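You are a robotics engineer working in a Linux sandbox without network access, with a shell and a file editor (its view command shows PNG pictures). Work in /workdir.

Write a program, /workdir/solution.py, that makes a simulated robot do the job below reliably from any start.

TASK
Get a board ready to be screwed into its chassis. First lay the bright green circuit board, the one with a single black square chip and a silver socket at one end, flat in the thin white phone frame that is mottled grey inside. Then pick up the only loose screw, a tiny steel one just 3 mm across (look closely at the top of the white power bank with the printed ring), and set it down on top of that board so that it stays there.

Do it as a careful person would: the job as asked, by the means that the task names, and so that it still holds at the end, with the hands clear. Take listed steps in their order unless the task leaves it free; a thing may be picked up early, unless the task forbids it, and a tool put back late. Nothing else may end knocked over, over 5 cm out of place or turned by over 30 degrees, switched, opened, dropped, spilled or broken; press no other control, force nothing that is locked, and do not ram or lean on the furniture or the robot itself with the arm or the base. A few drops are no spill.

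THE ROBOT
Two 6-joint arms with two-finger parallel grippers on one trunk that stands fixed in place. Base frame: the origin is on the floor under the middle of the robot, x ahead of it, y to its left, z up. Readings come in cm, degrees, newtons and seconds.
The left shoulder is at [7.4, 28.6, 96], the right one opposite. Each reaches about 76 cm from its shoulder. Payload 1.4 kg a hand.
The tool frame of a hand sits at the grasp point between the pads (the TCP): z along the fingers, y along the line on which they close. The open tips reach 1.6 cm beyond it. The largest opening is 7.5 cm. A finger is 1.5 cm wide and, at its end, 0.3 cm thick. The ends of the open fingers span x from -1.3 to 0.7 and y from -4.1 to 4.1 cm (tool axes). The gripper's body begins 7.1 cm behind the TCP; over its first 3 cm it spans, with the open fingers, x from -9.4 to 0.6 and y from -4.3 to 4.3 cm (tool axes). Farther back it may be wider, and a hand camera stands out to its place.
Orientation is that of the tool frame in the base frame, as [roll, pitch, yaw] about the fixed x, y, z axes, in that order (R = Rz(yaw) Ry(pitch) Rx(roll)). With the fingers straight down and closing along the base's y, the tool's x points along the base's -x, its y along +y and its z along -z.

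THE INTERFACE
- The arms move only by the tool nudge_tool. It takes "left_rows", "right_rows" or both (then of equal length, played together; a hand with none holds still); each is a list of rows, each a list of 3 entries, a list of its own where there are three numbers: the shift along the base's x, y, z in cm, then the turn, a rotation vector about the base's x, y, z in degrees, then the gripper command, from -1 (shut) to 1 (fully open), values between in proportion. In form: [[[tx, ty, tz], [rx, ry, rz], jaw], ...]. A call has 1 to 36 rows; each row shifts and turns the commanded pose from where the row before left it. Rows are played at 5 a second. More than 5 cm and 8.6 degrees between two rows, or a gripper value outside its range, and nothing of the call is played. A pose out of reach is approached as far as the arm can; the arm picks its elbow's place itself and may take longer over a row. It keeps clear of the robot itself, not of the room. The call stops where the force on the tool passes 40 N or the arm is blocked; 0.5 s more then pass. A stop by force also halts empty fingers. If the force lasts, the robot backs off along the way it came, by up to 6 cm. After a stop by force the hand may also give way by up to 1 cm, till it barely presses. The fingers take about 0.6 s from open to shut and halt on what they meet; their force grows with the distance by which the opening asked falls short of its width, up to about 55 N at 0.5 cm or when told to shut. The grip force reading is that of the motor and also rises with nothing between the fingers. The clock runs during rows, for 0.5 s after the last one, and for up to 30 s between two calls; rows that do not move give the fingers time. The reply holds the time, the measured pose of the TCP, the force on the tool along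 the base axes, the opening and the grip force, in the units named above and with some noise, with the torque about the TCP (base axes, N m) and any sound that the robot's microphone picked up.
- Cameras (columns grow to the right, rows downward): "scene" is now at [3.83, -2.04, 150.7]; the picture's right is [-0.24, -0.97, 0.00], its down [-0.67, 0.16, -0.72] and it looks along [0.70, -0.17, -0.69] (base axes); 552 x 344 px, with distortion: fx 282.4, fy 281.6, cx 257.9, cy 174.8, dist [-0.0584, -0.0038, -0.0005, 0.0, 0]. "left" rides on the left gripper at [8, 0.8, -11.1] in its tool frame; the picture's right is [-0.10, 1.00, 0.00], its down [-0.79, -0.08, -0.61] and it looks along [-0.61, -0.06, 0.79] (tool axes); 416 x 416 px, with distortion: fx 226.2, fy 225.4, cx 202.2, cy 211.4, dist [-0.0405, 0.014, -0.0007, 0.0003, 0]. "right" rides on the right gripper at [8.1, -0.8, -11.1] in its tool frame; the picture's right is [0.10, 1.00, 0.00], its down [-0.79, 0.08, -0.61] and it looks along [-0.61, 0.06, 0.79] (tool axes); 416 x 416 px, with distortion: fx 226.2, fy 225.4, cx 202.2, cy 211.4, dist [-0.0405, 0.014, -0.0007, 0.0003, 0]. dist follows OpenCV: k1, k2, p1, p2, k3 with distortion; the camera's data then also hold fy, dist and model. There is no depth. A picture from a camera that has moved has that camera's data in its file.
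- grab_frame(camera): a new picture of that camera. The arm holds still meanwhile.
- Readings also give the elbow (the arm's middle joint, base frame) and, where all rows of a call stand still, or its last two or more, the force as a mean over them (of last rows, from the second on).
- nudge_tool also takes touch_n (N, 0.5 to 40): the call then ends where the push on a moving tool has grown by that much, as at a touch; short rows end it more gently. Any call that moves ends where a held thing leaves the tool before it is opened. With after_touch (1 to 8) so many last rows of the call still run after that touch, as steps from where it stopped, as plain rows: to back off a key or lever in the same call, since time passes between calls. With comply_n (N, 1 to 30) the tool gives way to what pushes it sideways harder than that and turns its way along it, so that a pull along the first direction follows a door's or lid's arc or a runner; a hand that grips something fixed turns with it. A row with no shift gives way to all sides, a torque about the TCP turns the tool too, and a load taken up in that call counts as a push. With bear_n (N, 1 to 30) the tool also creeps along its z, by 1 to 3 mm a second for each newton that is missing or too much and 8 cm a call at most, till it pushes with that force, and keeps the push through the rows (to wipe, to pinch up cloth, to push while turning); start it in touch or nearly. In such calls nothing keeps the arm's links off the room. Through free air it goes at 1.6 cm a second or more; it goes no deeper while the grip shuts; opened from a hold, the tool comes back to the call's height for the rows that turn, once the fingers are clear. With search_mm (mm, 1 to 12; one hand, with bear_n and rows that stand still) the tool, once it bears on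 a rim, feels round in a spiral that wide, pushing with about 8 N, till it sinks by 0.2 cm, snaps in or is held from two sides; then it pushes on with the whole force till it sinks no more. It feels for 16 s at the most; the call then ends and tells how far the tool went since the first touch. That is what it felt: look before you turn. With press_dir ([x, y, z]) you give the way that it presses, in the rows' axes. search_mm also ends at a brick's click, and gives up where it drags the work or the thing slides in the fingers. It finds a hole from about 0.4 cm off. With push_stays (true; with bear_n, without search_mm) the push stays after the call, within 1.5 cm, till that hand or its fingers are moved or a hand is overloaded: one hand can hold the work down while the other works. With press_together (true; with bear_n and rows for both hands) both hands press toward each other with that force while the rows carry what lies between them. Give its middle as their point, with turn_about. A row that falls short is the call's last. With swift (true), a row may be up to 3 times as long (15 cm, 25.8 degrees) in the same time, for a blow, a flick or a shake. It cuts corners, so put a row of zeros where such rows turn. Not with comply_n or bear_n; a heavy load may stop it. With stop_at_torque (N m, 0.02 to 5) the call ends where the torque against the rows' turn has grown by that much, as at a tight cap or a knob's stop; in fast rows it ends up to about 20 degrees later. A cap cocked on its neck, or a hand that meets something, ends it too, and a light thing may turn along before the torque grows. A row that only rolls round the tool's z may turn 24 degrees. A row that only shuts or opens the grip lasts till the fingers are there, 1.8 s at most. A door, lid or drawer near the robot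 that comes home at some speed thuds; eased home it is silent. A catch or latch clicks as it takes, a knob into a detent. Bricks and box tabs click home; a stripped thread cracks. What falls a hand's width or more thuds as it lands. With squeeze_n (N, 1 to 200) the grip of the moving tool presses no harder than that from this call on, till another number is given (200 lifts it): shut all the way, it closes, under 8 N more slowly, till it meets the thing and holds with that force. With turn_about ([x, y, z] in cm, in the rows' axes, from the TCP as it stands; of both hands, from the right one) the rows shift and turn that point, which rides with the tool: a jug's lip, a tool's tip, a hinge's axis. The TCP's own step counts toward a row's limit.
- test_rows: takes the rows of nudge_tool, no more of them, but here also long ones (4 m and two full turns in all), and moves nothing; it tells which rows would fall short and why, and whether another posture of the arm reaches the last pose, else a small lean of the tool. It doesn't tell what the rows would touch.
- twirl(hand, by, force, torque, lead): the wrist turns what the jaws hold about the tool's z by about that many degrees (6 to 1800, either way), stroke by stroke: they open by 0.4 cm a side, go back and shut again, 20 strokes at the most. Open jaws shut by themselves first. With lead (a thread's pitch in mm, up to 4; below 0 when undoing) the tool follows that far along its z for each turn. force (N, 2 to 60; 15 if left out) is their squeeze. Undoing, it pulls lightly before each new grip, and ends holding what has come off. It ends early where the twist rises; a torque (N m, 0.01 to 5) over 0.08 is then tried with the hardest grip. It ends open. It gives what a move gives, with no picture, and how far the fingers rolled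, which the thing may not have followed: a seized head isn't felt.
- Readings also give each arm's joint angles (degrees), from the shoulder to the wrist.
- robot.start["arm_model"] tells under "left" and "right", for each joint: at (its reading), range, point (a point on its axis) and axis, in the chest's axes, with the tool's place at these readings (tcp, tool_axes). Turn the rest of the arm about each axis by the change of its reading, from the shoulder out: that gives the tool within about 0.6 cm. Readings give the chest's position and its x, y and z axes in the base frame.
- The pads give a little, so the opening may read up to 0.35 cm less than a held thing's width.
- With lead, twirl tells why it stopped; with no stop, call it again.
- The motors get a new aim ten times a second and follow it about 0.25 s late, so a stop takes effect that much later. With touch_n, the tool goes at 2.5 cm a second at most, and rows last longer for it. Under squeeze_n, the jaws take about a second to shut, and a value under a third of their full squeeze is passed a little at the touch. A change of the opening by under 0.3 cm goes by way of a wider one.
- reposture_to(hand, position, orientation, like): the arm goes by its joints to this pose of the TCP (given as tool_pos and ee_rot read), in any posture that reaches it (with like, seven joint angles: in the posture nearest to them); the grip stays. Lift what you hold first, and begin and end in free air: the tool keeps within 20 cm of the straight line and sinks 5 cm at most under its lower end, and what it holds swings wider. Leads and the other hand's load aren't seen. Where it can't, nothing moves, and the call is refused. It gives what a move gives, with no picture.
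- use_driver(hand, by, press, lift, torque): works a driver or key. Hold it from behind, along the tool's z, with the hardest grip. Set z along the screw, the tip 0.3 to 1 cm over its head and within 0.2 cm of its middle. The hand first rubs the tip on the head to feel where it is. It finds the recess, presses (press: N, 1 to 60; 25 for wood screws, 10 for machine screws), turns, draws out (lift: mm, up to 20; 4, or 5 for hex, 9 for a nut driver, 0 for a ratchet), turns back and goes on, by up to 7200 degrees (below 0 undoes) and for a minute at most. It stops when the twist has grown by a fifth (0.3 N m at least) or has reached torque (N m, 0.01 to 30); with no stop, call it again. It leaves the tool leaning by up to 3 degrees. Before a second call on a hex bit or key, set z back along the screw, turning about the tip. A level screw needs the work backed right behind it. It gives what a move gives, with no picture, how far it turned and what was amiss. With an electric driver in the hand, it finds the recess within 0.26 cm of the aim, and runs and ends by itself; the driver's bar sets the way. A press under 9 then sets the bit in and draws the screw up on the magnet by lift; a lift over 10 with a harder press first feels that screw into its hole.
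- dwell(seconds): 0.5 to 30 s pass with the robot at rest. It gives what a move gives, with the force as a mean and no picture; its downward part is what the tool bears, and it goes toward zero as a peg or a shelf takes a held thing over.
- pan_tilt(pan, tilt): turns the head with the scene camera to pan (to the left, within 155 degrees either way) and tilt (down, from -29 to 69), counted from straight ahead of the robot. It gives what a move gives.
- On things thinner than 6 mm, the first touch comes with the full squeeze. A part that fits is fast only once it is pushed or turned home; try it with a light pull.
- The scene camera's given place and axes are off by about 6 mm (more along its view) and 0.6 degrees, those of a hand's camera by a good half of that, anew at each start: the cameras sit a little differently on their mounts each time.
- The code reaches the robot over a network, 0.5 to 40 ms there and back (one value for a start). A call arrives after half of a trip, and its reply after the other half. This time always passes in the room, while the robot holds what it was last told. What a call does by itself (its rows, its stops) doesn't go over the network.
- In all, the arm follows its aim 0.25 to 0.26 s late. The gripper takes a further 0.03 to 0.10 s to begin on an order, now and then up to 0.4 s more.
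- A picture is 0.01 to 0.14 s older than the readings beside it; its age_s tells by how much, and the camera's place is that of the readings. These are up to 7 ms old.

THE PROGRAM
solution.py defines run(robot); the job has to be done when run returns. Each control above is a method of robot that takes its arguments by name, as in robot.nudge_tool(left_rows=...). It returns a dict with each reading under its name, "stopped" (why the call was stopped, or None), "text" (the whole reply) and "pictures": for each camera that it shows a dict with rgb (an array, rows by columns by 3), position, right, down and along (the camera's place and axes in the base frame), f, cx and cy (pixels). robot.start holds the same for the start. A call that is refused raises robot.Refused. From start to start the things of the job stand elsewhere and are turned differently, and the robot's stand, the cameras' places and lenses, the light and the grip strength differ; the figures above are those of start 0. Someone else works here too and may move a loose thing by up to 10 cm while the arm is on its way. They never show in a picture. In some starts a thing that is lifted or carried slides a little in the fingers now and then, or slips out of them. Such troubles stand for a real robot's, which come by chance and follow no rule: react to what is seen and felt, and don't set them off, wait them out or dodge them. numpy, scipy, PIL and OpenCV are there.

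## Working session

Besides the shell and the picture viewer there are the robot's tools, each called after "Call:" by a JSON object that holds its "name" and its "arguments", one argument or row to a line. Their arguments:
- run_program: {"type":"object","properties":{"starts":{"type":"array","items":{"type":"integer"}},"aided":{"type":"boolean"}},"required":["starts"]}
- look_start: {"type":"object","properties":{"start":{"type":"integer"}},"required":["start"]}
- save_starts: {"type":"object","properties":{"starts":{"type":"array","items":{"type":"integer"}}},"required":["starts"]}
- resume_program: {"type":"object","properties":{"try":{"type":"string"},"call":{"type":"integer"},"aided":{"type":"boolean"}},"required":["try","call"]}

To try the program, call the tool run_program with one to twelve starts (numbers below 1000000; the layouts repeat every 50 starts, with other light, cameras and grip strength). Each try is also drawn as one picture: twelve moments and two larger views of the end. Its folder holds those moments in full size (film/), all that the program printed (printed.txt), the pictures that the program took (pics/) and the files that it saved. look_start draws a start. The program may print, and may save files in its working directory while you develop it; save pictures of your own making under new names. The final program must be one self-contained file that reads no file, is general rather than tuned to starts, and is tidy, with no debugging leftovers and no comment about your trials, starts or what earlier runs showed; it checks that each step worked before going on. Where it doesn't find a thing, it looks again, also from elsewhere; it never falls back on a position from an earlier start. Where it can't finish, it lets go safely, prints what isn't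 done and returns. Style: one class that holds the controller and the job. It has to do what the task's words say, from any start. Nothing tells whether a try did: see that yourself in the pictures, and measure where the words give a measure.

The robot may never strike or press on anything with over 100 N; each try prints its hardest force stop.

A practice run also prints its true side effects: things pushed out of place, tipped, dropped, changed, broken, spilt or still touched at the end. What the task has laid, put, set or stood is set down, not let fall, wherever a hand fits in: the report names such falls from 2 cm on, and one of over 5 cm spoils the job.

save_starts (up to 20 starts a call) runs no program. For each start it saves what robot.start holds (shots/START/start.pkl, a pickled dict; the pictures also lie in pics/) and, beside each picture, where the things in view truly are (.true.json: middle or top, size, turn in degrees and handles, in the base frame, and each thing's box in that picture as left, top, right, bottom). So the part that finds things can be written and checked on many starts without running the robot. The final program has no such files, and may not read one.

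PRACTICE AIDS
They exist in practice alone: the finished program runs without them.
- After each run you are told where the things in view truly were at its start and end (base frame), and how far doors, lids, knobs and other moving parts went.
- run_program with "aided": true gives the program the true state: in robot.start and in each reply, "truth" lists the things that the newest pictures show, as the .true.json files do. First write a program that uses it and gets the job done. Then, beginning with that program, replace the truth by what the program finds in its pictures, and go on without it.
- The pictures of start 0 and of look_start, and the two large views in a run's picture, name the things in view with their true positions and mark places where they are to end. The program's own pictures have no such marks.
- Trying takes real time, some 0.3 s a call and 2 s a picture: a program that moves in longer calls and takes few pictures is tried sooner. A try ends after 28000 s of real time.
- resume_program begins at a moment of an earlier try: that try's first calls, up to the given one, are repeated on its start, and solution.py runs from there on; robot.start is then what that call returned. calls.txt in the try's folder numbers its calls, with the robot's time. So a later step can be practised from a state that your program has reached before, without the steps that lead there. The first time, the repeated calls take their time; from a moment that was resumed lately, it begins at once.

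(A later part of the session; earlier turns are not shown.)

```bash
cd /workdir && cat src/e_board.py src/dev.py /tmp/t5.py; cat /tmp/t10.py; cat tools/res.py tools/ed.py
```

```text
    # ------------------------------------------------------------------ the board

    def socket_ahead(self, view, board):
        """The board's pose, turned so that its x axis points from the black chip to the socket."""
        patch = np.array(CHIP) + list(itertools.product(np.linspace(-0.5, 0.5, 5), np.linspace(-0.5, 0.5, 5), [0]))
        return min([board, board @ pose(turn=(0, 0, 180))],
                   key=lambda end: np.median(self.sample(view.rgb[..., 1], self.project(view, apply(end, patch)))))

    def board_grips(self):
        """The ways to hold the board, by its long edges or by its socket, with the hand's pose in its axes."""
        def grip(hand, width, cost):
            cost += 0.3 * lean + 0.12 * max(0, lean - 30) ** 2
            return SimpleNamespace(name=BOARD.name, squeeze=15, pose=hand, width=width, parting=width + 1.4, cost=cost)

        for lean, yaw in itertools.product(range(6, 43, 6), (0, 180)):
            yield grip(resting_pose(SOCKET.foot, yaw + 90, lean), SOCKET.length, 0)
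            yield grip(resting_pose(SOCKET.foot, yaw, lean), SOCKET.width, 12)
            for along in (0, -3):
                hand = pose(turn=(0, 0, yaw)) @ resting_pose((along, 0, 0), 0, lean)
                tips = apply(self.places[BOARD.name] @ hand, [[0, -3.9, 0], [0, 3.9, 0]])
                if all(distance_outside(other, self.places[other.name], tips).min() > 1 for other in (FRAME, BANK)):
                    yield grip(hand, BOARD.width, abs(along))

    def seat(self, flip, along, roll=0, pitch=0):
        """The board's pose in the frame; if tilted, it stands on one edge there, ready to be laid down."""
        flat = self.places[FRAME.name] @ pose((0, 0, FRAME.height), (0, 0, flip)) @ pose((along, 0, 0))
        edge = (np.sign(pitch) * BOARD.length / 2, -np.sign(roll) * BOARD.width / 2, 0)
        return flat @ about(edge, (roll, pitch, 0))

    def strain(self, hand, target, margin):
        """How awkward a pose is: more so with a stretched elbow, infinitely when out of reach."""
        angles = self.solve(hand, self.as_read(hand, target), margin)
        if angles is None or -target[2, 2] < np.cos(np.radians(STEEPEST_LEAN)):
            return np.inf
        return 0.5 * max(0, 50 - angles[2])

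    def easiest_seat(self, hand, grip, margin, worst=np.inf):
        """The cost and the terms of the flattest, most central seat that the hand reaches with this grip."""
        tilts = {(roll, 0) for roll in range(-24, 25, 4)} | {(0, pitch) for pitch in range(-12, 13, 4)}
        options = sorted((abs(roll) + 1.3 * abs(pitch) + 3 * abs(along), flip, along, roll, pitch)
                         for flip in (0, 180) for along in (0, -1.2, 1.2) for roll, pitch in tilts)
        best = None
        for cost, *terms in options:
            if cost < worst:
                cost += self.strain(hand, self.seat(*terms) @ grip, margin)
                if cost < worst:
                    worst, best = cost, terms
        return worst, best

    def plan_board(self, hands):
        """Choose the hand and the grip that both pick the board up and lay it in the frame."""
        best, plan = 80, None
        for grip, hand in itertools.product(sorted(self.board_grips(), key=lambda grip: grip.cost), hands):
            if grip.cost < best:
                cost = grip.cost + self.strain(hand, self.places[BOARD.name] @ grip.pose, 4)
                rest, terms = self.easiest_seat(hand, grip.pose, 5, best - cost)
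                if terms:
                    best, plan = cost + rest, (hand, grip)
        require(plan, "no grip both picks the board up and reaches the frame")
        return plan

    def sight_board(self, view):
        """The loose board's pose; where it touches the frame, it need not lie level."""
        board = self.places[BOARD.name]
        points = list(itertools.product(np.linspace(-4.5, 4.5, 7), np.linspace(-3, 3, 5), [0]))
        if distance_outside(FRAME, self.places[FRAME.name], apply(board, points)).min() > 0.8:
            return self.spot(view, BOARD)
        fit = self.best_fit(view, BOARD, board, (6.0, 0.5))
        require(fit, f"the {view.name} hand's camera doesn't find the board at the frame")
        self.places[BOARD.name] = fit.pose
        return fit.pose

    def pick_board(self, hand, grip):
        """Close in on the board by sight till the fingers straddle the right spot, and lift it."""
        def sight():
            return self.sight_board(self.look(hand)) @ grip.pose

        self.set_jaw(hand, min(grip.width + 2.2, WIDEST_OPENING))
        target = self.approach(hand, self.places[BOARD.name] @ grip.pose, (7, 3), sight)
        self.land(hand, target, (0.7 if grip.width == BOARD.width else 0.35, 0.6), 0.5, sight)
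        self.grasp(hand, grip)

    def held_board(self, view, grip):
        """The grip, put right for any slide that the camera sees; a droop evens out as the board is set down."""
        fit = self.best_fit(view, BOARD, view.hand @ inverse(grip), (6.0, 0.4), 0)
        require(self.holds(view.name), "the board is no longer in the hand")
        seen = inverse(fit.pose) @ view.hand if fit else grip
        if seen[2, 3] < grip[2, 3] - 0.15:
            return grip
        return pose((seen - grip)[:3, 3]) @ about(grip[:3, 3], (0, 0, yaw_of(seen @ inverse(grip)))) @ grip

    def seating_pose(self, hand, grip):
        """The hand's pose that seats the board, and the pose in which the board then lies."""
        terms = self.easiest_seat(hand, grip, 3)[1]
        require(terms, "the frame is out of reach with this grip")
        return self.seat(*terms) @ grip, self.seat(*terms[:2])

    def sight_seat(self, hand, grip):
        """Look at the frame from where the hand will hold the board, which then hides it."""
        def sight():
            self.spot(self.look(hand), FRAME)
            return self.seating_pose(hand, grip)[0]

        self.approach(hand, self.seating_pose(hand, grip)[0], (7, 3), sight)
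        self.lift(hand, 4)

    def confirm_frame(self, view):
        """Make sure that the frame is still under the board, unless it has turned up there after such a doubt."""
        place = self.places[FRAME.name]
        fit = self.best_fit(view, FRAME, place, (1.5, 0.5), 0)
        witnesses = self.doubted_places + ([fit.pose] if fit else [])
        if all(np.linalg.norm((witness - place)[:2, 3]) > 2 for witness in witnesses):
            self.doubted_places.append(place)
            require(False, "the frame is no longer where it was")

    def place_board(self, hand, grip):
        """Carry the board over the frame, see how it sits in the fingers, set it down and let go."""
        self.travel(hand, self.above(hand, self.seating_pose(hand, grip)[0], 2.5))
        view = self.look(hand)
        self.confirm_frame(view)
        target, self.places[BOARD.name] = self.seating_pose(hand, self.held_board(view, grip))
        self.land(hand, target, (0.3, 0.3), 0.05)
        self.release(hand)

    def board_is_seated(self):
        """Whether the board lies flat on the frame's floor and within its outline."""
        centre = self.places[BOARD.name][:3, 3]
        if distance_outside(FRAME, self.places[FRAME.name], centre) > 0.5:
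            return False
        view = self.inspect(self.bare_view.name if self.bare_view else self.nearer_hand(centre), FRAME)
        board, eye = self.sight_board(view), view.camera[:3, 3]
        ray = board[:3, 3] - eye
        board[:3, 3] = eye + ray * (BENCH_HEIGHT + FRAME.height - eye[2]) / ray[2]
        self.board_view, view.board = view, board
        overhang = distance_outside(FRAME, self.places[FRAME.name], apply(board, self.rim_of(BOARD))).max()
        return overhang < 0.15 and board[2, 2] > np.cos(np.radians(4))

    def lay_board(self):
        self.survey()
        if not self.board_is_seated():
            hand = self.plan_board(HANDS)[0]
            self.inspect(hand, FRAME)
            grip = self.plan_board([hand])[1]
            self.sight_seat(hand, grip.pose)
            self.pick_board(hand, grip)
            self.place_board(hand, grip.pose)
            require(self.board_is_seated(), "the board doesn't lie flat within the frame")



import pickle,builtins,copy,traceback,time
_out=open('out.txt','w')
def print(*a): builtins.print(*a,file=_out,flush=True)
np.set_printoptions(precision=2,suppress=True,linewidth=200)
class Dev(Job):
    log=[]; truth={}
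    def say(s,h,tag=''):
        L=s.state; a=s.arms[h]; r=s.reading(h); w=s.where(h)
        print('   ',tag,h[0],'true',w[:3,3],'lag',(r-a.aim)[:3,3],np.round(turn_of(r@inverse(a.aim)),1),'F',L.get(h+'_mean force',L[h+'_ft_force']),'op',L[h+'_opening'],L[h+'_finger_force'],L['stopped'] or '',L['clock'])
    def look(s,c):
        r=s.robot.grab_frame(camera=c); s.truth={t['name']:t for t in r.get('truth',[])}
        arms={h:copy.deepcopy(vars(a)) for h,a in s.arms.items()}
        s.log.append(dict(cam=c,pic=r['pictures'][c],state={k:v for k,v in s.state.items() if k not in('pictures','text')},truth=s.truth,arms=arms,places=dict(s.places),screw=s.screw,support=s.support and s.support.name))
        print('  look#%d'%(len(s.log)-1),c,'t=%.0f'%s.state['clock'],' '.join('%s%s/%s/%s'%(n.split()[-1],t['centre'],t.get('yaw'),t.get('tilt')) for n,t in s.truth.items() if n in('charging board','tiny loose screw')))
        return s.view_of(c,r['pictures'][c])
    def spot(s,view,thing,*a,**k):
        f=super().spot(view,thing,*a,**k); p=s.places[thing.name]
        print('    spot',thing.name,p[:3,3],'%.1f'%yaw_of(p),'err',s.error_near(view.name,view.pivot),'q',s.joint_angles(view.name))
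        return f
    def survey(s,*a):
        super().survey(*a); print('survey',{k:(v[:3,3],round(yaw_of(v))) for k,v in s.places.items()})
    def plan_board(s,*a):
        t=time.process_time(); p=super().plan_board(*a); g=p[1].pose; print('plan',p[0],'w',p[1].width,g[:3,3],'face %.0f lean %.0f'%(np.degrees(np.arctan2(-g[0,1],g[1,1])),np.degrees(np.arccos(-g[2,2]))),'%.1fs'%(time.process_time()-t)); return p
    def easiest_seat(s,h,g,m,*a):
        r=super().easiest_seat(h,g,m,*a)
        if not a: print('    seat',r,'grip',g[:3,3],turn_of(g@pose(turn=(0,180,0))))
        return r
    def land(s,h,T,*a,**k):
        a=list(a)
        if len(a)>2:
            sg=a[2]
            def sg2():
                nonlocal T
                T=sg(); print('    sighted miss',apply(inverse(T),s.where(h)[:3,3])); return T
            a[2]=sg2
        super().land(h,T,*a,**k); w=s.where(h); s.say(h,'landed miss %s %s'%((w-T)[:3,3],np.round(turn_of(w@inverse(T)),1)))
    def touch_down(s,h,floor):
        s.say(h,'poised'); s.trace=[]; 
        try: super().touch_down(h,floor)
        finally: print('    trace z-floor/aim-floor',' '.join('%.2f/%.2f'%(z-floor,a-floor) for z,a in s.trace)); s.trace=None
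        s.say(h,'down')
    trace=None
    def board_is_seated(s):
        r=super().board_is_seated(); m=inverse(s.places['frame'])@s.places['board']; print('    seated',r,m[:3,3],yaw_of(m)); return r
    def play(s,h,*a,**k):
        try: super().play(h,*a,**k)
        finally:
            if s.trace is not None: s.trace.append((s.reading(h)[2,3],s.arms[h].aim[2,3]))
            x=[l for l in s.state['text'].splitlines() if not l.startswith(('left_','right_','clock','chest','head','left joints','right joints','truth'))]
            x=[l for l in x if not l.startswith('stops so far')]
            if x: print('    TEXT',str(x)[:300])
    def set_jaw(s,h,o,**k):
        super().set_jaw(h,o,**k); s.say(h,'jaw %.1f'%o)
    def plan_screw(s):
        t=time.process_time(); p=super().plan_screw(); print('PLAN',p[0],p[1].name,p[2:],'%.1fs'%(time.process_time()-t)); return p
    def find_screw(s):
        super().find_screw(); print('FOUND',s.screw,s.support and s.support.name)
    def peaks(s,tag,r):
        P,S=r; S=S.copy(); o=[]
        for k in range(3):
            i=np.unravel_index(S.argmax(),S.shape); o.append('%.1f@%s'%(S[i],np.round(P[i][:2],1))); S[np.linalg.norm(P-P[i],axis=-1)<.8]=0
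        print('    specks',tag,*o); return r
    def specks_on_bank(s,*a): return s.peaks('bank',super().specks_on_bank(*a))
    def specks_on_bench(s,*a): return s.peaks('wood',super().specks_on_bench(*a))
    def specks_on_board(s): return s.peaks('board',super().specks_on_board())
    def pick_screw(s,h,l):
        r=super().pick_screw(h,l); s.say(h,'PICKED lean %d'%r); return r
    def dump(s): pickle.dump(s.log,open('log.pkl','wb'))
def guarded(robot,body,cls=None):
    j=(cls or Dev)(robot)
    try: body(j)
    except Exception: print(traceback.format_exc())
    finally: j.dump()
def body(j):
    j.run()
    try:
        P=j.screw if j.screw is not None else j.places['board'][:3,3]; h=j.nearer_hand(P); P=np.r_[P[:2],76.8]
        st=j.stance(h,P); j.travel(h,j.above(h,resting_pose(P,st.yaw,st.lean),1.8)); print('FINAL'); j.look(h); j.park(h)
    except Exception as e: print('no final look',e)
def run(robot): guarded(robot,body)
def rp(point,yaw,lean,x):
    hand = hand_pose(point, yaw, lean) @ pose((-x, 0, 0))
    return raised(hand, point[2] - apply(hand, TIP_CORNERS)[:, 2].min())
class Dev3(Dev):
    tilts=[]
    def look(s,c):
        v=super().look(c); t=s.truth.get('tiny loose screw')
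        if t: s.tilts.append(t['tilt'])
        return v
def body(j):
    j.get_ready(); j.survey(); rng=np.random.default_rng(int(j.places['board'][0,3]*100))
    for k in range(4):
        try:
            j.let_go(); j.find_screw(); h='left'
            if not j.support: break
            j.pick_screw(h,0); j.put_screw(h,BANK,j.relay_spot(),0); j.screw,j.support=j.where(h)[:3,3],None; j.screw[2]=76
        except RuntimeError as e: print('TROUBLE0',e)
    bank=j.places['power bank']; home=min([np.array([x,y,76.]) for x in range(36,50,1) for y in range(-12,5,1)],key=lambda p:np.linalg.norm(p[:2]-[42,-3])+5*max(0,6-min(distance_outside(t,j.places[t.name],p) for t in (BANK,FRAME,BOARD))))
    h=HANDS[int(j.places['power bank'][1,3]<12.5 or j.places['power bank'][0,3]>50)]; a=j.arms[h]; j.park(other_hand(h))
    G=lambda:'%.2f/%.0f'%(j.state[h+'_opening'],j.state[h+'_finger_force']); bad=0
    for n in range(20):
      try:
        lean=[8,16,12,20][n%4]; S=j.screw.copy(); lean=max(lean,j.stance(h,S).lean); yaw=j.bearing(h,S); loc=None
        x=max(.6-rng.uniform(.10,.20)/np.tan(np.radians(lean)),rng.uniform(-.3,-.15))
        def sight(touching=False):
            nonlocal S,loc
            v=j.look(h); S=j.sight_screw(v,touching)
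            if touching:
                low=apply(v.hand,TIP_CORNERS)[:,2].min(); loc=np.r_[apply(inverse(v.hand),np.r_[S[:2],low+.15])[:2],np.degrees(v.hand[2,1])]
            return rp(S,yaw,lean,x)
        j.set_jaw(h,3); j.tilts.clear()
        T=j.approach(h,rp(S,yaw,lean,x),(3,),sight)
        j.land(h,T,(0.2,0.5),0.8,lambda:sight(True)); R=[]; idx=len(j.log); t0=j.tilts[-1:]; z0=j.reading(h)
        j.set_jaw(h,.9); z1=j.reading(h)
        try: j.set_jaw(h,0,squeeze_n=8)
        except RuntimeError as e: R.append('STOP-'+('left' if 'left the' in str(e) else 'force'))
        z2=j.reading(h); R.append(G()+' dx %.2f dz %.2f'%(apply(inverse(z0),z2[:3,3])[0],(z2-z1)[2,3]))
        if 'thud' in j.state['text']: R.append('THUD')
        a.load=SCREW; w=j.where(h)[:3,3]
        try:
            j.rise(h,78.5); j.look(h); R.append('up '+G())
            P=home+[rng.uniform(-1,1),1.2*(-1)**n,0]; l2=min(lean+int(rng.choice([12,20,28])),46)
            T=resting_pose(P,j.bearing(h,P),l2); j.travel(h,raised(T,2)); j.land(h,T,(1,1),0.8); R.append('put %d '%l2+G())
        except RuntimeError as e: R.append('SLIP')
        w2=j.where(h)[:3,3]; j.screw=np.r_[w2[:2],76]; a.load=SCREW; j.release(h); j.set_jaw(h,3)
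        head=('CYCLE',h[0],'lean',lean,'loc',loc,'#%d'%idx,'was',t0,*R)
        try: j.travel(h,resting_pose(j.screw+[0,0,3],yaw,lean)); j.sight_screw(j.look(h),False)
        except RuntimeError:
            try: j.find_screw(); j.park(other_hand(h))
            except RuntimeError: print(*head,'LOST'); break
        print(*head,'from %.1f to %.1f'%(np.linalg.norm((j.screw-w)[:2]),np.linalg.norm((j.screw-w2)[:2])))
        if j.support: break
      except RuntimeError as e:
        print('TROUBLE',e); bad+=1
        if bad>3: break
        j.set_jaw(h,1.5); a.load=None; j.rise(h); j.find_screw(); j.park(other_hand(h))
        if j.support: break
    j.withdraw()
def run(robot): guarded(robot,body,Dev3)
import sys,glob,re,pickle,numpy as np
# res.py runprefix [v]: board pose in the frame, screw in the board's axes (last logged truth), and the main events
for d in sorted(glob.glob(f'/workdir/runs/{sys.argv[1]}_*'),key=lambda d:int(d.split('start')[1])):
    try: L=pickle.load(open(d+'/log.pkl','rb'))
    except Exception: print(d,'no log'); continue
    T={}; when=None
    for i,e in enumerate(L):
        T.update(e['truth'])
        if 'tiny loose screw' in e['truth']: when=i
    def loc(a,b):
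        y=np.radians(b['yaw']); v=np.array(a['centre'])-b['centre']; return (v[0]*np.cos(y)+v[1]*np.sin(y),v[1]*np.cos(y)-v[0]*np.sin(y),v[2])
    s=''
    if 'charging board' in T:
        b,f=T['charging board'],T['white phone frame']
        s='board %.1f %.1f %.1f'%loc(b,f)+' yaw %.0f'%((b['yaw']-f['yaw']+90)%180-90)
        if when is not None: s+=' | screw %.1f %.1f %.1f'%loc(T['tiny loose screw'],b)+' tilt %s at look %d/%d'%(T['tiny loose screw']['tilt'],when,len(L)-1)
    print(d.split('/')[-1],s,'t=%.0f'%L[-1]['state']['clock'])
    o=open(d+'/out.txt').read().splitlines(); ev=[]
    for l in o:
        if re.match(r'^(Starting|Not done|\w*Error|Traceback)',l): ev.append(l.replace('Starting afresh','!')[:90])
        elif len(sys.argv)>2 and l.startswith(('PLAN','FOUND')): ev.append(l)
        elif len(sys.argv)>2 and 'PICKED' in l: ev.append(re.sub(r' true.* op',' op',l).strip())
    print('    '+' | '.join(ev)[:1500]) if ev else 0
def sub(p,old,new,n=1):
    s=open(p).read(); assert s.count(old)>=1,(p,old); open(p,'w').write(s.replace(old,new) if n==0 else s.replace(old,new,n))
def cut(p,a,b,new):
    s=open(p).read(); i=s.index(a); j=s.index(b,i) if b else len(s); open(p,'w').write(s[:i]+new+s[j:])
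A,B,C,D,E,F,G=['/workdir/src/'+n for n in ('a_head.py','b_kin.py','c_vis.py','d_find.py','e_board.py','f_screw.py','g_job.py')]
DEV='/workdir/src/dev.py'
```

```bash
cd /workdir && ls runs | tail -12; cat /tmp/t12.py; for d in runs/038_*; do echo $d; grep -v '^ ' $d/out.txt | head -30 | cut -c1-200; done | head -90
```

```text
035_start5
036_start13
036_start19
036_start24
036_start28
036_start5
036_start6
037_start13
037_start19
038_start10
038_start13
038_start24
def body(j):
    j.get_ready(); j.survey(); rng=np.random.default_rng(1)
    for h,P,lean in (('left',(42,-4,76),12),('right',(44,-2,76),16),('left',tuple(apply(j.places['power bank'],(0,0,1.8))+[0,5.5,0]),16)):
      try:
        j.park(other_hand(h)); j.inspect(h,BANK); P=np.array(P,float); a=j.arms[h]
        while P[2]==76 and min(distance_outside(t,j.places[t.name],P) for t in (BANK,FRAME,BOARD))<3.5: P[0]-=.5
        T=resting_pose(P,j.bearing(h,P),lean); j.set_jaw(h,3); j.travel(h,j.above(h,T,3))
        for rep in range(3):
          for press in (.6,.25,-.1):
            Q=P+[*rng.uniform(-.5,.5,2),0]; j.land(h,resting_pose(Q,j.bearing(h,Q),lean),(.4,.6),0.8); F=j.state[h+'_ft_force']
            if press<.6: j.play(h,[j.swung(h,j.reading(h),-j.stretch(h,Q)*np.radians(press))],rest=2)
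            R=[]
            for k in range(3):
                z1=j.reading(h); j.set_jaw(h,.9); j.set_jaw(h,0,squeeze_n=8); R.append(apply(inverse(z1),j.reading(h)[:3,3])); j.set_jaw(h,3)
            print('DRIFT',h,press,round(float(np.hypot(*F[:2])),1),np.round(R,2).ravel().tolist()); j.lift(h,1.2)
      except RuntimeError as e: print('TROUBLE',e)
    j.withdraw()
def run(robot): guarded(robot,body)
runs/038_start10
survey {'power bank': (array([53.7 , 16.25, 76.  ]), 90), 'frame': (array([70.1 , -7.95, 76.  ]), 73), 'board': (array([ 42.6 , -17.25,  76.  ]), 171)}
DRIFT left 0.6 4.9 [-0.12, 0.15, 0.04, -0.12, 0.76, 0.03, -0.01, 1.05, -0.0]
DRIFT left 0.25 4.5 [-0.02, -0.02, -0.0, 0.05, 0.1, 0.01, -0.01, -0.02, 0.0]
DRIFT left -0.1 0.8 [-0.01, -0.02, 0.0, -0.01, -0.02, 0.0, -0.0, -0.03, -0.01]
DRIFT left 0.6 3.0 [-0.03, 0.19, 0.01, -0.12, 0.79, 0.03, -0.14, 1.13, -0.02]
DRIFT left 0.25 2.7 [-0.02, 0.06, 0.02, 0.02, 0.26, 0.01, -0.02, 0.17, 0.01]
DRIFT left -0.1 4.5 [-0.08, -0.04, -0.03, -0.01, -0.01, 0.0, -0.01, -0.01, 0.0]
DRIFT left 0.6 5.6 [-0.08, 0.19, 0.05, -0.11, 0.78, 0.02, -0.1, 1.02, 0.04]
DRIFT left 0.25 2.8 [-0.01, 0.06, 0.04, -0.11, 0.41, 0.03, -0.16, 1.24, -0.0]
DRIFT left -0.1 6.7 [-0.06, -0.0, 0.02, 0.0, -0.01, 0.01, 0.1, 0.05, 0.08]
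DRIFT right 0.6 3.4 [0.01, -0.08, 0.02, 0.03, -0.71, 0.0, 0.07, -1.13, 0.02]
DRIFT right 0.25 0.4 [0.01, -0.08, 0.03, -0.0, -0.39, -0.02, 0.01, -0.02, 0.01]
DRIFT right -0.1 1.4 [0.01, 0.01, -0.0, 0.07, -0.2, 0.03, -0.02, -0.41, 0.04]
DRIFT right 0.6 4.6 [-0.07, -0.1, 0.04, -0.05, -0.1, 0.05, 0.0, -0.42, 0.03]
DRIFT right 0.25 2.5 [0.06, -0.1, 0.0, -0.03, -0.79, 0.02, -0.07, -0.2, 0.05]
DRIFT right -0.1 1.5 [0.0, -0.02, -0.0, -0.0, -0.18, 0.01, 0.0, -0.01, 0.01]
DRIFT right 0.6 1.9 [-0.0, -0.16, 0.03, -0.0, -0.57, 0.03, 0.04, -1.07, -0.0]
DRIFT right 0.25 3.4 [0.01, -0.12, 0.01, 0.03, 0.07, 0.0, -0.04, -0.81, 0.03]
DRIFT right -0.1 3.9 [-0.01, -0.0, -0.01, -0.0, 0.0, -0.0, 0.01, 0.03, 0.01]
DRIFT left 0.6 0.9 [-0.02, 0.07, 0.01, 0.02, 0.07, 0.02, 0.01, 0.13, -0.0]
DRIFT left 0.25 1.8 [-0.17, 0.03, 0.07, 0.02, 0.08, 0.03, 0.02, 0.16, 0.0]
DRIFT left -0.1 1.3 [-0.04, 0.04, 0.05, 0.05, 0.2, 0.03, -0.05, 0.09, 0.0]
DRIFT left 0.6 0.7 [-0.06, 0.19, 0.04, 0.03, 0.09, 0.02, 0.03, 0.39, 0.01]
DRIFT left 0.25 2.7 [-0.02, 0.06, 0.04, -0.13, 0.11, 0.03, 0.03, 0.13, 0.01]
DRIFT left -0.1 2.5 [0.0, 0.0, 0.01, -0.16, 0.12, 0.07, -0.01, 0.18, 0.04]
DRIFT left 0.6 3.9 [0.0, 0.16, 0.04, -0.02, 0.28, 0.03, -0.05, 0.53, 0.03]
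DRIFT left 0.25 4.1 [-0.01, -0.01, 0.02, 0.03, 0.28, 0.02, 0.01, 0.26, 0.03]
DRIFT left -0.1 10.6 [-0.03, 0.08, 0.02, -0.01, 0.11, 0.04, -0.02, 0.08, -0.0]
runs/038_start13
survey {'power bank': (array([49.15, 15.9 , 76.  ]), 90), 'frame': (array([68. , -6.2, 76. ]), 87), 'board': (array([ 49.6, -29.5,  76. ]), -152)}
DRIFT left 0.6 3.2 [-0.04, 0.11, 0.06, 0.0, 0.79, 0.01, -0.03, 0.73, 0.01]
DRIFT left 0.25 5.8 [0.07, 0.03, 0.23, 0.02, 0.02, 0.02, 0.01, 0.04, -0.0]
DRIFT left -0.1 0.9 [0.0, -0.01, 0.01, 0.01, -0.02, -0.0, 0.01, -0.01, -0.0]
DRIFT left 0.6 2.4 [-0.03, 0.18, 0.02, -0.01, 0.86, 0.02, -0.05, 1.1, 0.05]
DRIFT left 0.25 6.2 [0.11, 0.07, 0.12, 0.03, 0.26, 0.03, 0.01, 0.74, -0.03]
DRIFT left -0.1 2.2 [-0.1, -0.01, 0.13, -0.05, 0.12, 0.0, -0.03, 0.29, 0.05]
DRIFT left 0.6 6.9 [-0.14, 0.26, 0.03, -0.05, 0.21, 0.01, -0.01, -0.01, 0.0]
DRIFT left 0.25 7.8 [0.01, 0.13, 0.11, 0.0, 0.2, -0.04, -0.05, 0.01, 0.03]
DRIFT left -0.1 5.0 [-0.09, 0.15, 0.05, -0.08, 0.24, 0.04, -0.01, 0.64, -0.01]
DRIFT right 0.6 4.8 [-0.07, -0.04, 0.08, -0.05, -0.33, 0.06, -0.14, -1.04, 0.07]
DRIFT right 0.25 2.7 [0.03, -0.11, -0.01, 0.0, -0.04, 0.01, -0.01, -0.02, 0.01]
DRIFT right -0.1 0.9 [-0.01, -0.01, 0.0, 0.0, -0.0, 0.01, 0.0, -0.02, -0.0]
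DRIFT right 0.6 2.8 [-0.08, -0.11, 0.05, 0.05, -0.72, 0.05, -0.14, -1.06, 0.05]
DRIFT right 0.25 5.4 [0.12, -0.06, 0.0, 0.02, -0.12, 0.04, -0.1, -0.11, 0.04]
DRIFT right -0.1 6.3 [0.02, 0.03, 0.05, 0.1, -0.3, -0.01, -0.0, -0.01, -0.0]
DRIFT right 0.6 4.4 [-0.05, -0.16, 0.06, -0.18, -0.83, 0.07, -0.06, -1.13, 0.02]
DRIFT right 0.25 2.4 [-0.13, -0.03, 0.11, -0.11, -0.12, 0.05, -0.09, -0.43, 0.1]
DRIFT right -0.1 3.4 [-0.01, -0.01, 0.0, -0.02, -0.08, 0.02, -0.13, -0.11, 0.06]
DRIFT left 0.6 3.2 [0.01, 0.02, 0.04, -0.09, 0.32, 0.03, 0.01, 0.27, 0.01]
DRIFT left 0.25 2.6 [-0.4, 0.11, 0.1, 0.01, 0.09, 0.01, 0.08, 0.2, 0.06]
DRIFT left -0.1 2.3 [-0.04, 0.03, -0.0, -0.04, -0.01, 0.01, -0.16, -0.02, 0.02]
DRIFT left 0.6 5.9 [-0.24, 0.1, 0.07, -0.01, 0.2, 0.05, -0.01, 0.23, 0.06]
DRIFT left 0.25 6.4 [-0.12, 0.09, 0.2, 0.03, 0.15, 0.04, 0.02, 0.15, 0.04]
DRIFT left -0.1 0.4 [-0.24, 0.05, 0.1, 0.0, 0.1, 0.02, 0.0, 0.21, 0.01]
DRIFT left 0.6 5.8 [-0.02, 0.08, 0.02, 0.01, 0.14, 0.04, -0.01, 0.28, 0.06]
DRIFT left 0.25 4.7 [-0.23, 0.03, 0.06, 0.04, 0.13, 0.04, 0.03, 0.19, 0.04]
DRIFT left -0.1 6.7 [-0.22, 0.05, 0.06, 0.0, 0.16, 0.04, 0.02, 0.23, 0.01]
runs/038_start24
survey {'power bank': (array([48.1,  9.6, 76. ]), 90), 'frame': (array([ 61.7, -11.8,  76. ]), 114), 'board': (array([ 37.35, -15.85,  76.  ]), -170)}
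DRIFT left 0.6 3.4 [0.04, 0.05, 0.04, 0.09, 0.77, 0.01, -0.05, 0.88, 0.01]
DRIFT left 0.25 4.8 [0.11, 0.08, 0.02, -0.13, 0.46, -0.19, 0.14, 0.1, -0.03]
DRIFT left -0.1 1.2 [0.07, 0.07, 0.12, 0.01, 0.57, 0.04, 0.02, 0.94, -0.1]
DRIFT left 0.6 3.4 [0.09, 0.16, 0.05, 0.15, 0.67, 0.0, 0.09, 0.47, 0.04]
DRIFT left 0.25 1.7 [0.04, 0.04, -0.01, -0.03, 0.02, -0.02, 0.01, 0.02, 0.01]
DRIFT left -0.1 0.8 [0.01, 0.04, -0.01, 0.01, 0.02, -0.0, -0.0, -0.06, -0.05]
DRIFT left 0.6 2.4 [0.01, -0.0, 0.03, 0.03, 0.28, 0.05, -0.02, 1.05, -0.01]
DRIFT left 0.25 2.2 [0.02, 0.11, 0.02, -0.01, 0.29, 0.01, 0.01, 0.31, 0.06]
DRIFT left -0.1 2.3 [0.02, -0.02, 0.01, 0.01, 0.15, 0.02, 0.06, 0.15, -0.13]
DRIFT right 0.6 3.2 [-0.01, -0.03, 0.0, -0.0, 0.0, -0.0, -0.02, -0.0, 0.01]
DRIFT right 0.25 5.5 [-0.01, -0.07, 0.01, -0.03, -0.09, 0.03, -0.01, -0.01, 0.0]
DRIFT right -0.1 6.2 [0.03, -0.0, 0.01, 0.0, 0.01, 0.01, -0.0, 0.02, 0.0]
DRIFT right 0.6 4.4 [-0.05, -0.0, 0.0, -0.01, 0.0, 0.0, -0.03, 0.02, -0.0]
DRIFT right 0.25 6.1 [-0.07, -0.09, -0.01, -0.01, 0.02, -0.01, -0.0, -0.03, 0.0]
DRIFT right -0.1 6.9 [-0.01, -0.01, 0.0, -0.02, 0.02, 0.0, -0.0, -0.01, 0.0]
DRIFT right 0.6 3.3 [-0.21, -0.08, 0.06, -0.0, -0.09, -0.01, -0.0, 0.0, 0.0]
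DRIFT right 0.25 5.4 [0.09, -0.05, -0.0, -0.01, -0.04, 0.0, 0.01, 0.01, 0.01]
DRIFT right -0.1 6.4 [-0.16, -0.02, 0.0, 0.06, 0.01, -0.03, -0.16, 0.03, 0.06]
DRIFT left 0.6 0.3 [-0.02, 0.19, 0.03, 0.01, 0.09, 0.02, -0.02, 0.21, 0.04]
DRIFT left 0.25 4.1 [-0.12, 0.15, 0.06, 0.04, 0.12, 0.05, 0.01, 0.04, 0.01]
DRIFT left -0.1 1.2 [-0.07, 0.08, 0.04, 0.03, 0.21, 0.04, 0.01, 0.17, 0.02]
DRIFT left 0.6 2.1 [-0.03, 0.21, 0.02, 0.06, 0.21, 0.0, -0.0, 0.36, 0.04]
DRIFT left 0.25 2.6 [-0.07, 0.11, 0.03, 0.01, 0.12, 0.01, 0.08, 0.12, 0.02]
DRIFT left -0.1 4.3 [-0.07, 0.09, 0.08, -0.04, 0.1, 0.01, -0.07, -0.04, 0.05]
DRIFT left 0.6 3.5 [-0.09, 0.16, 0.06, -0.01, 0.19, 0.01, 0.02, 0.24, 0.03]
DRIFT left 0.25 4.2 [-0.04, 0.1, 0.02, -0.01, 0.1, 0.03, -0.04, 0.17, 0.02]
DRIFT left -0.1 2.5 [0.01, 0.05, 0.01, 0.04, 0.18, 0.02, 0.04, 0.17, 0.01]
```

```bash
cd /workdir && cat tools/puts.py; python3 tools/puts.py 031 033 | cut -c1-220
```

```text
import sys,glob,re,numpy as np
# puts.py runs..: per screw move: pick grip, put landings, board drag, tilt of the screw before and after
for run in sys.argv[1:]:
  for d in sorted(glob.glob(f'/workdir/runs/{run}_*'),key=lambda d:int(d.split('start')[1])):
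    o=open(d+'/out.txt').read().splitlines(); idx=[i for i,l in enumerate(o) if l.startswith('PLAN')]+[len(o)]
    def B(ls): return [np.array(eval(m[1])) for m in (re.search(r' board(\[.*?\])',l) for l in ls) if m]
    def S(ls): return [int(m[1]) for m in (re.search(r' screw\[.*?\]/.*?/(\d+)',l) for l in ls) if m]
    for a,b in zip(idx,idx[1:]):
        p=[i for i in range(a,b) if 'PICKED' in o[i]]
        if not p or ' board (' not in o[a]: continue
        p=p[0]; r=[i for i in range(p,b) if 'jaw 0.7' in o[i]]
        if not r: continue
        r=r[0]; b0,b1=B(o[:r])[-1],(B(o[r:b]) or [None])[0]
        print(d[14:],o[a].split()[1][0],'lean',o[p].split()[2],'->',o[a].split(')')[1][2:],'grip',*o[p].split(' op ')[1].split()[:2],'landings',sum(' down ' in l for l in o[p:r]),'drag',None if b1 is None else np.round(b1-b0,1)[:2],'tilt',S(o[:p])[-1:],S(o[r:b])[:1])
031_start0 r lean 8 -> 36 grip 0.25 6.0 landings 1 drag [0.3 0.1] tilt [116] []
031_start2 l lean 14 -> 34 grip 0.26 10.3 landings 2 drag [ 0.1 -0.3] tilt [0] [0]
031_start4 l lean 16 -> 44 grip 0.1 3.5 landings 2 drag [0. 0.] tilt [0] []
031_start7 r lean 14 -> 42 grip 0.1 3.7 landings 1 drag [-0.1  0.2] tilt [0] []
031_start11 l lean 18 -> 46 grip 0.26 10.3 landings 1 drag [0. 0.] tilt [0] []
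031_start16 l lean 10 -> 38 grip 0.28 6.9 landings 1 drag [0. 0.] tilt [0] []
031_start21 l lean 8 -> 32 grip 0.25 10.3 landings 1 drag [-0.2 -0.6] tilt [0] [0]
031_start22 l lean 8 -> 26 grip 0.26 9.3 landings 1 drag [ 0.1 -0.1] tilt [0] []
031_start35 r lean 8 -> 20 grip 0.08 3.4 landings 1 drag [0.1 0.1] tilt [0] [0]
033_start6 r lean 16 -> 44 grip 0.0 52.6 landings 2 drag [ 0.6 -0.3] tilt [0] []
033_start9 l lean 14 -> 42 grip 0.0 52.0 landings 1 drag [0.1 0. ] tilt [0] []
033_start10 r lean 16 -> 44 grip 0.0 40.6 landings 2 drag [ 0.9 -0.5] tilt [0] []
033_start12 r lean 28 -> 32 grip 0.23 11.5 landings 1 drag [0.2 0. ] tilt [120] [0]
033_start13 r lean 8 -> 36 grip 0.0 28.4 landings 1 drag [ 0.  -0.1] tilt [0] [0]
033_start19 r lean 8 -> 34 grip 0.01 35.0 landings 2 drag [0.1 0. ] tilt [0] []
033_start24 r lean 8 -> 30 grip 0.0 42.2 landings 2 drag [0.1 0. ] tilt [0] []
033_start25 l lean 8 -> 22 grip 0.0 53.0 landings 2 drag [0.2 0. ] tilt [0] []
033_start27 l lean 12 -> 40 grip 0.0 49.9 landings 1 drag [0.2 0.1] tilt [0] [0]
033_start28 r lean 8 -> 18 grip 0.26 9.4 landings 1 drag [0. 0.] tilt [0] []
033_start29 r lean 8 -> 32 grip 0.23 9.4 landings 1 drag [0. 0.] tilt [0] [116]
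033_start32 r lean 8 -> 34 grip 0.0 56.0 landings 2 drag [ 0.1 -0.1] tilt [0] []
```

```bash
cd /workdir && ls -d src*; diff src_old4/a_head.py src/a_head.py; diff src_old4/b_kin.py src/b_kin.py; diff src_old4/f_screw.py src/f_screw.py; ls runs/031_start0; ls -d runs/03[0-4]_* | tr '\n' ' '
```

```text
src
src_old1
src_old2
src_old3
src_old4
113a114
>         told = ""
116c117,118
<             if self.state["stopped"] or "out of reach" in self.state["text"]:
---
>             told += self.state["text"]
>             if self.state["stopped"]:
118c120,122
<         if self.state["stopped"] or "now the measured" in self.state["text"]:
---
>         if "left the tool" in told:
>             arm.load = None
>         if self.state["stopped"] or "now the measured" in told:
120c124
<         elif "out of reach" in self.state["text"]:
---
>         elif "out of reach" in told:
122,123d125
<         if "left the tool" in self.state["text"]:
<             arm.load = None
128c130
<         self.arms[hand].aim = self.reading(hand)
---
>         here = self.reading(hand)
131a134
>         self.arms[hand].aim = here
227c230,231
<         self.set_jaw(hand, 0, squeeze_n=thing.squeeze)
---
>         with suppress(RuntimeError):
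>             self.set_jaw(hand, 0, squeeze_n=thing.squeeze)
229c233
<         if not self.holds(hand):
---
>         if self.state["stopped"] or not self.holds(hand):
249a254,256
>         if self.arms[hand].jaw < 1:
>             self.rise(hand)
>             self.set_jaw(hand, WIDEST_OPENING)
254,255d260
<         if self.arms[hand].jaw < 1:
<             self.set_jaw(hand, WIDEST_OPENING)
calls.txt
film
film.png
log.pkl
out.txt
pics
printed.txt
solution.py
runs/030_start1 runs/030_start20 runs/030_start21 runs/030_start22 runs/030_start31 runs/030_start35 runs/031_start0 runs/031_start11 runs/031_start15 runs/031_start16 runs/031_start2 runs/031_start21 runs/031_start22 runs/031_start35 runs/031_start4 runs/031_start7 runs/032_start15 runs/033_start10 runs/033_start12 runs/033_start13 runs/033_start19 runs/033_start24 runs/033_start25 runs/033_start27 runs/033_start28 runs/033_start29 runs/033_start32 runs/033_start6 runs/033_start9 runs/034_start1 runs/034_start11 runs/034_start2 runs/034_start3 runs/034_start5 runs/034_start8 
```

```bash
cd /workdir && for d in runs/031_start21 runs/031_start22 runs/033_start24 runs/033_start25 runs/033_start29; do echo == $d; grep -B9 PICKED $d/out.txt | cut -c1-230; done
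```

```text
== runs/031_start21
    trace z-floor/aim-floor 1.18/0.80 0.90/0.45 0.89/0.10 0.90/-0.25 0.90/0.47
    down l true [43.39 12.87 77.98] lag [0.22 0.06 0.43] [ 0.2 -0.2  0.1] F [-4.6, 2.1, 1.5] op 3.0 0.0  279.5
  look#38 left t=280 board[48.3, -7.2, 76.9]/-91.0/0
    spot power bank [43.48 11.11 76.  ] 91.3 err [-1.33 -7.9   0.    0.09] q [23.9 49.8 75.9 54.4 88.5  0.3]
    specks bank 16.4@[43.3 12.9] 6.5@[40.3  3.6] 5.8@[45.5 12.3]
    sighted miss [-0.09 -0.   -0.15]
    landed miss [ 0.06 -0.03  0.16] [0.5 0.1 0.3] l true [43.39 12.87 78.05] lag [0.22 0.06 0.43] [ 0.2 -0.2  0.1] F [-4.6, 2.1, 1.5] op 3.0 0.0  279.5
    jaw 0.9 l true [43.44 12.91 78.04] lag [0.27 0.1  0.42] [ 0.4 -0.4  0.3] F [-1.64, 0.57, 1.34] op 0.79 0.1  282.1
    jaw 0.0 l true [43.47 12.96 78.03] lag [0.3  0.15 0.41] [ 0.5 -0.6  0.3] F [-0.44, -0.13, 1.78] op 0.25 10.6  283.9
    PICKED lean 8 l true [44.16 12.86 79.39] lag [-0.26  0.33 -0.91] [1.  1.5 0.2] F [0.5, -0.8, -1.6] op 0.25 10.3  285.4
== runs/031_start22
    trace z-floor/aim-floor 1.12/0.80 1.09/0.45 1.08/0.10 1.06/-0.25 1.10/0.65
    down l true [43.44 21.42 78.18] lag [ 0.22 -0.07  0.44] [-0.1 -0.6 -0. ] F [-1.2, 0.2, 3.4] op 2.99 0.0  233.4
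  look#25 left t=233 board[53.1, -5.2, 76.9]/-162.0/0
    spot power bank [43.4  19.82 76.  ] 88.0 err [-0.67  1.35  0.    0.18] q [ 13.3  35.4 100.9  34.3  90.9   0.4]
    specks bank 24.4@[43.3 21.4] 9.1@[45.9 24.5] 7.3@[45.4 20.7]
    sighted miss [-0.18  0.01 -0.22]
    landed miss [ 0.15 -0.03  0.24] [-0.1 -0.2 -0.1] l true [43.44 21.42 78.12] lag [ 0.22 -0.07  0.44] [-0.1 -0.6 -0. ] F [-1.2, 0.2, 3.4] op 2.99 0.0  233.4
    jaw 0.9 l true [43.5  21.49 78.1 ] lag [0.29 0.01 0.41] [ 0.1 -0.8 -0.1] F [-1.79, 0.65, 2.27] op 0.78 0.1  235.9
    jaw 0.0 l true [43.58 21.41 78.12] lag [ 0.36 -0.08  0.43] [-0.1 -0.9  0. ] F [-2.36, 0.48, 2.75] op 0.26 9.6  237.8
    PICKED lean 8 l true [44.32 21.33 79.69] lag [-0.31  0.17 -0.61] [0.3 1.  0.1] F [0.2, -0.6, -1.8] op 0.26 9.3  239.3
== runs/033_start24
    spot power bank [48.13 10.3  76.  ] 88.6 err [ 2.55 -3.07  0.    0.33] q [21.8 53.6 68.4 51.8 86.3 -0.4]
    specks bank 8.6@[48. 12.] 4.3@[50.2 11.4] 3.9@[48.7  2.7]
    sighted miss [-0.02  0.   -0.34]
    landed miss [-0.02  0.01  0.34] [-0.1 -0.1  0. ] l true [47.95 12.   78.23] lag [ 0.17 -0.06  0.5 ] [-0.1 -0.4  0. ] F [-6.8, 3.0, 1.5] op 2.99 0.1  135.6
    jaw 0.9 l true [48.04 12.07 78.15] lag [0.26 0.01 0.42] [ 0.4 -0.4  0.1] F [-2.1, 0.98, 1.66] op 0.82 0.0  138.1
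    jaw 0.0 l true [48.02 12.05 78.17] lag [ 0.23 -0.01  0.44] [ 0.2 -0.2  0. ] F [-2.91, 1.16, 1.43] op 0.09 3.8  144.0
  look#16 left t=146 board[62.4, -11.6, 76.9]/115.0/0
    spot power bank [48.2  10.34 76.  ] 88.8 err [ 2.46 -3.25  0.    0.29] q [21.6 53.4 66.6 53.4 86.6 -0.3]
    specks bank 5.8@[50.5  7.9] 4.1@[48.7  9.5] 4.0@[48.7  8. ]
    PICKED lean 8 l true [48.37 12.04 79.04] lag [-0.48  0.32 -1.21] [0.8 2.  0.2] F [-1.1, 0.6, -2.3] op 0.09 4.3  145.6
--
    down r true [42.51 -4.58 76.59] lag [0.19 0.12 0.5 ] [ 0.4 -0.5 -0. ] F [-0.9, -0.7, 2.1] op 2.98 0.0  229.6
  look#22 right t=230 board[62.4, -11.6, 76.9]/115.0/0
    specks wood 24.7@[42.6 -4.3] 1.1@[40.1 -0.1] 0.7@[46.3 -0.6]
    sighted miss [-0.07 -0.12 -0.5 ]
    landed miss [ 0.07 -0.1   0.51] [ 0.5 -0.5  0.1] r true [42.51 -4.58 76.59] lag [0.19 0.12 0.5 ] [ 0.4 -0.5 -0. ] F [-0.9, -0.7, 2.1] op 2.98 0.0  229.6
    jaw 0.9 r true [42.51 -4.6  76.59] lag [0.19 0.1  0.5 ] [ 0.4 -0.5 -0. ] F [-0.84, -0.52, 1.32] op 1.0 0.1  232.0
    jaw 0.0 r true [42.53 -4.52 76.66] lag [0.21 0.18 0.57] [ 0.6 -0.5  0. ] F [-1.0, -0.81, 1.91] op 0.0 41.6  233.5
  look#23 right t=235 board[62.4, -11.6, 76.9]/115.0/0
    specks wood 1.4@[42.1 -2.8] 1.2@[43.7 -2.1] 0.8@[40.2 -0.3]
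    PICKED lean 8 r true [43.57 -3.8  79.6 ] lag [-0.36 -0.24 -0.7 ] [-0.6  1.  -0.1] F [3.5, 2.0, -1.2] op 0.0 42.2  235.4
== runs/033_start25
    spot power bank [43.22 15.17 76.  ] 90.3 err [ 1.37 -2.14  0.    0.32] q [18.6 39.3 94.6 39.4 87.7 -0.3]
    specks bank 17.6@[43.1 16.9] 4.1@[45.2 16.2] 2.7@[41.9  6.4]
    sighted miss [-0.04 -0.08 -0.3 ]
    landed miss [-0.03 -0.08  0.3 ] [-0.4 -0.3 -0.2] l true [42.98 16.84 78.18] lag [ 0.21 -0.08  0.46] [-0.3 -0.6 -0. ] F [0.5, 0.8, 2.0] op 3.0 0.0  187.0
    jaw 0.9 l true [42.98 16.88 78.16] lag [ 0.21 -0.03  0.44] [-0.2 -0.6 -0. ] F [-0.07, -0.36, 1.29] op 0.84 0.1  189.4
    jaw 0.0 l true [42.97 16.87 78.16] lag [ 0.2  -0.04  0.44] [-0.2 -0.6 -0. ] F [-0.69, 0.22, 1.33] op 0.0 52.5  190.9
  look#24 left t=192 board[45.0, -12.2, 76.9]/157.0/0
    spot power bank [43.18 14.98 76.  ] 90.7 err [ 0.16 -4.    0.    0.19] q [18.6 36.9 94.6 39.3 87.7 -0.3]
    specks bank 5.7@[39.9  7.6] 3.9@[44.1 16.9] 3.8@[43.  12.7]
    PICKED lean 8 l true [43.63 16.61 79.57] lag [-0.33  0.07 -0.6 ] [ 0.3  0.8 -0.1] F [1.4, 0.4, -1.4] op 0.0 53.0  192.5
== runs/033_start29
    spot power bank [53.26  9.84 76.  ] 88.4 err [0.5  0.25 0.   0.07] q [21.1 54.2 66.8 42.1 89.5  0.2]
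    specks bank 9.5@[53.2 11.5] 6.1@[55.6  9.3] 4.8@[55.  10.2]
    sighted miss [-0.21  0.02 -0.25]
    landed miss [ 0.14 -0.03  0.3 ] [-0.4 -0.4  0.1] l true [53.29 11.56 78.27] lag [ 0.19 -0.09  0.58] [-0.3 -0.5 -0. ] F [-1.5, 0.9, 2.2] op 3.02 0.1  172.5
    jaw 0.9 l true [53.36 11.72 78.24] lag [0.26 0.07 0.55] [ 0.2 -1.1  0.1] F [1.32, -0.43, 1.79] op 0.9 0.2  174.8
    jaw 0.0 l true [53.3  11.66 78.23] lag [0.2  0.   0.54] [-0.1 -1.  -0. ] F [0.84, -0.2, 1.71] op 0.0 43.6  176.2
  look#15 left t=178 board[64.1, -10.7, 76.9]/171.0/0
    spot power bank [53.03  9.5  76.  ] 88.6 err [-0.47  0.61  0.   -0.2 ] q [21.1 52.4 67.7 41.3 89.8  0.2]
    specks bank 4.8@[54.   8.9] 3.8@[54.3  7.3] 3.8@[53.7  2.1]
    PICKED lean 16 l true [53.66 11.45 79.16] lag [-0.35  0.07 -0.88] [ 0.3  0.9 -0. ] F [5.9, -1.7, -1.2] op 0.0 43.4  177.7
--
    spot power bank [53.1   9.61 76.  ] 88.8 err [-0.35  0.71  0.   -0.12] q [21.3 55.6 64.2 41.5 89.3  0.5]
    specks bank 9.8@[54.3 10.9] 3.7@[53.8  7.3] 3.3@[52.7  0.8]
    sighted miss [-0.11 -0.03 -0.12]
    landed miss [ 0.05 -0.06  0.14] [-1.4  0.4  0.2] l true [54.42 10.82 78.13] lag [ 0.16 -0.07  0.61] [-0.4 -0.5  0. ] F [2.1, -1.8, 1.9] op 3.02 0.1  339.3
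    jaw 0.9 l true [54.46 10.92 78.11] lag [0.2  0.03 0.59] [-0.1 -0.6  0. ] F [1.12, -0.43, 2.1] op 0.84 0.0  341.8
    jaw 0.0 l true [54.46 10.94 78.1 ] lag [0.2  0.05 0.58] [-0.1 -0.6  0.1] F [-2.57, 0.92, 1.12] op 0.0 56.9  343.3
  look#34 left t=345 board[64.1, -10.7, 76.9]/171.0/0
    spot power bank [53.09  9.57 76.  ] 88.8 err [-0.37  0.61  0.   -0.2 ] q [21.2 53.9 64.4 41.3 89.4  0.3]
    specks bank 8.0@[54.8  9.7] 3.6@[55.3 11.1] 3.5@[49.8  1. ]
    PICKED lean 18 l true [54.92 10.76 79.47] lag [-0.27  0.1  -0.75] [ 0.1  0.8 -0.1] F [9.1, -2.7, -1.2] op 0.0 56.3  344.9
--
    trace z-floor/aim-floor 0.86/0.80 0.83/0.45 0.80/0.10 0.76/-0.25 0.75/-0.60 0.80/0.24
    down r true [47.55 -3.98 76.08] lag [0.2  0.16 0.56] [ 0.3 -0.4  0. ] F [1.7, 2.0, 2.1] op 2.99 0.0  408.1
  look#39 right t=408 board[64.1, -10.7, 76.9]/171.0/0
    spot frame [64.29 -9.95 76.  ] 172.4 err [-0.78 -0.27  0.   -0.17] q [31.8 62.6 54.8 55.  89.2 -0.4]
    specks wood 25.2@[47.3 -4.1] 1.2@[43.6 -3.8] 0.9@[44.9 -0.8]
    sighted miss [-0.09 -0.02  0.01]
    landed miss [0.08 0.03 0.  ] [-0.4  0.4  0.1] r true [47.55 -3.98 76.08] lag [0.2  0.16 0.56] [ 0.3 -0.4  0. ] F [1.7, 2.0, 2.1] op 2.99 0.0  408.1
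    jaw 0.9 r true [47.54 -3.89 76.07] lag [0.19 0.25 0.55] [ 0.5 -0.3 -0.1] F [-3.13, -1.99, 1.71] op 1.04 0.0  411.2
    jaw 0.0 r true [47.49 -3.81 76.06] lag [0.14 0.33 0.54] [ 0.7 -0.3  0.1] F [0.85, 0.7, 2.37] op 0.23 9.2  413.1
    PICKED lean 8 r true [48.72 -2.92 79.12] lag [-0.27 -0.05 -1.18] [-0.6  1.2 -0.1] F [0.2, -0.5, -1.7] op 0.23 9.4  415.2
```

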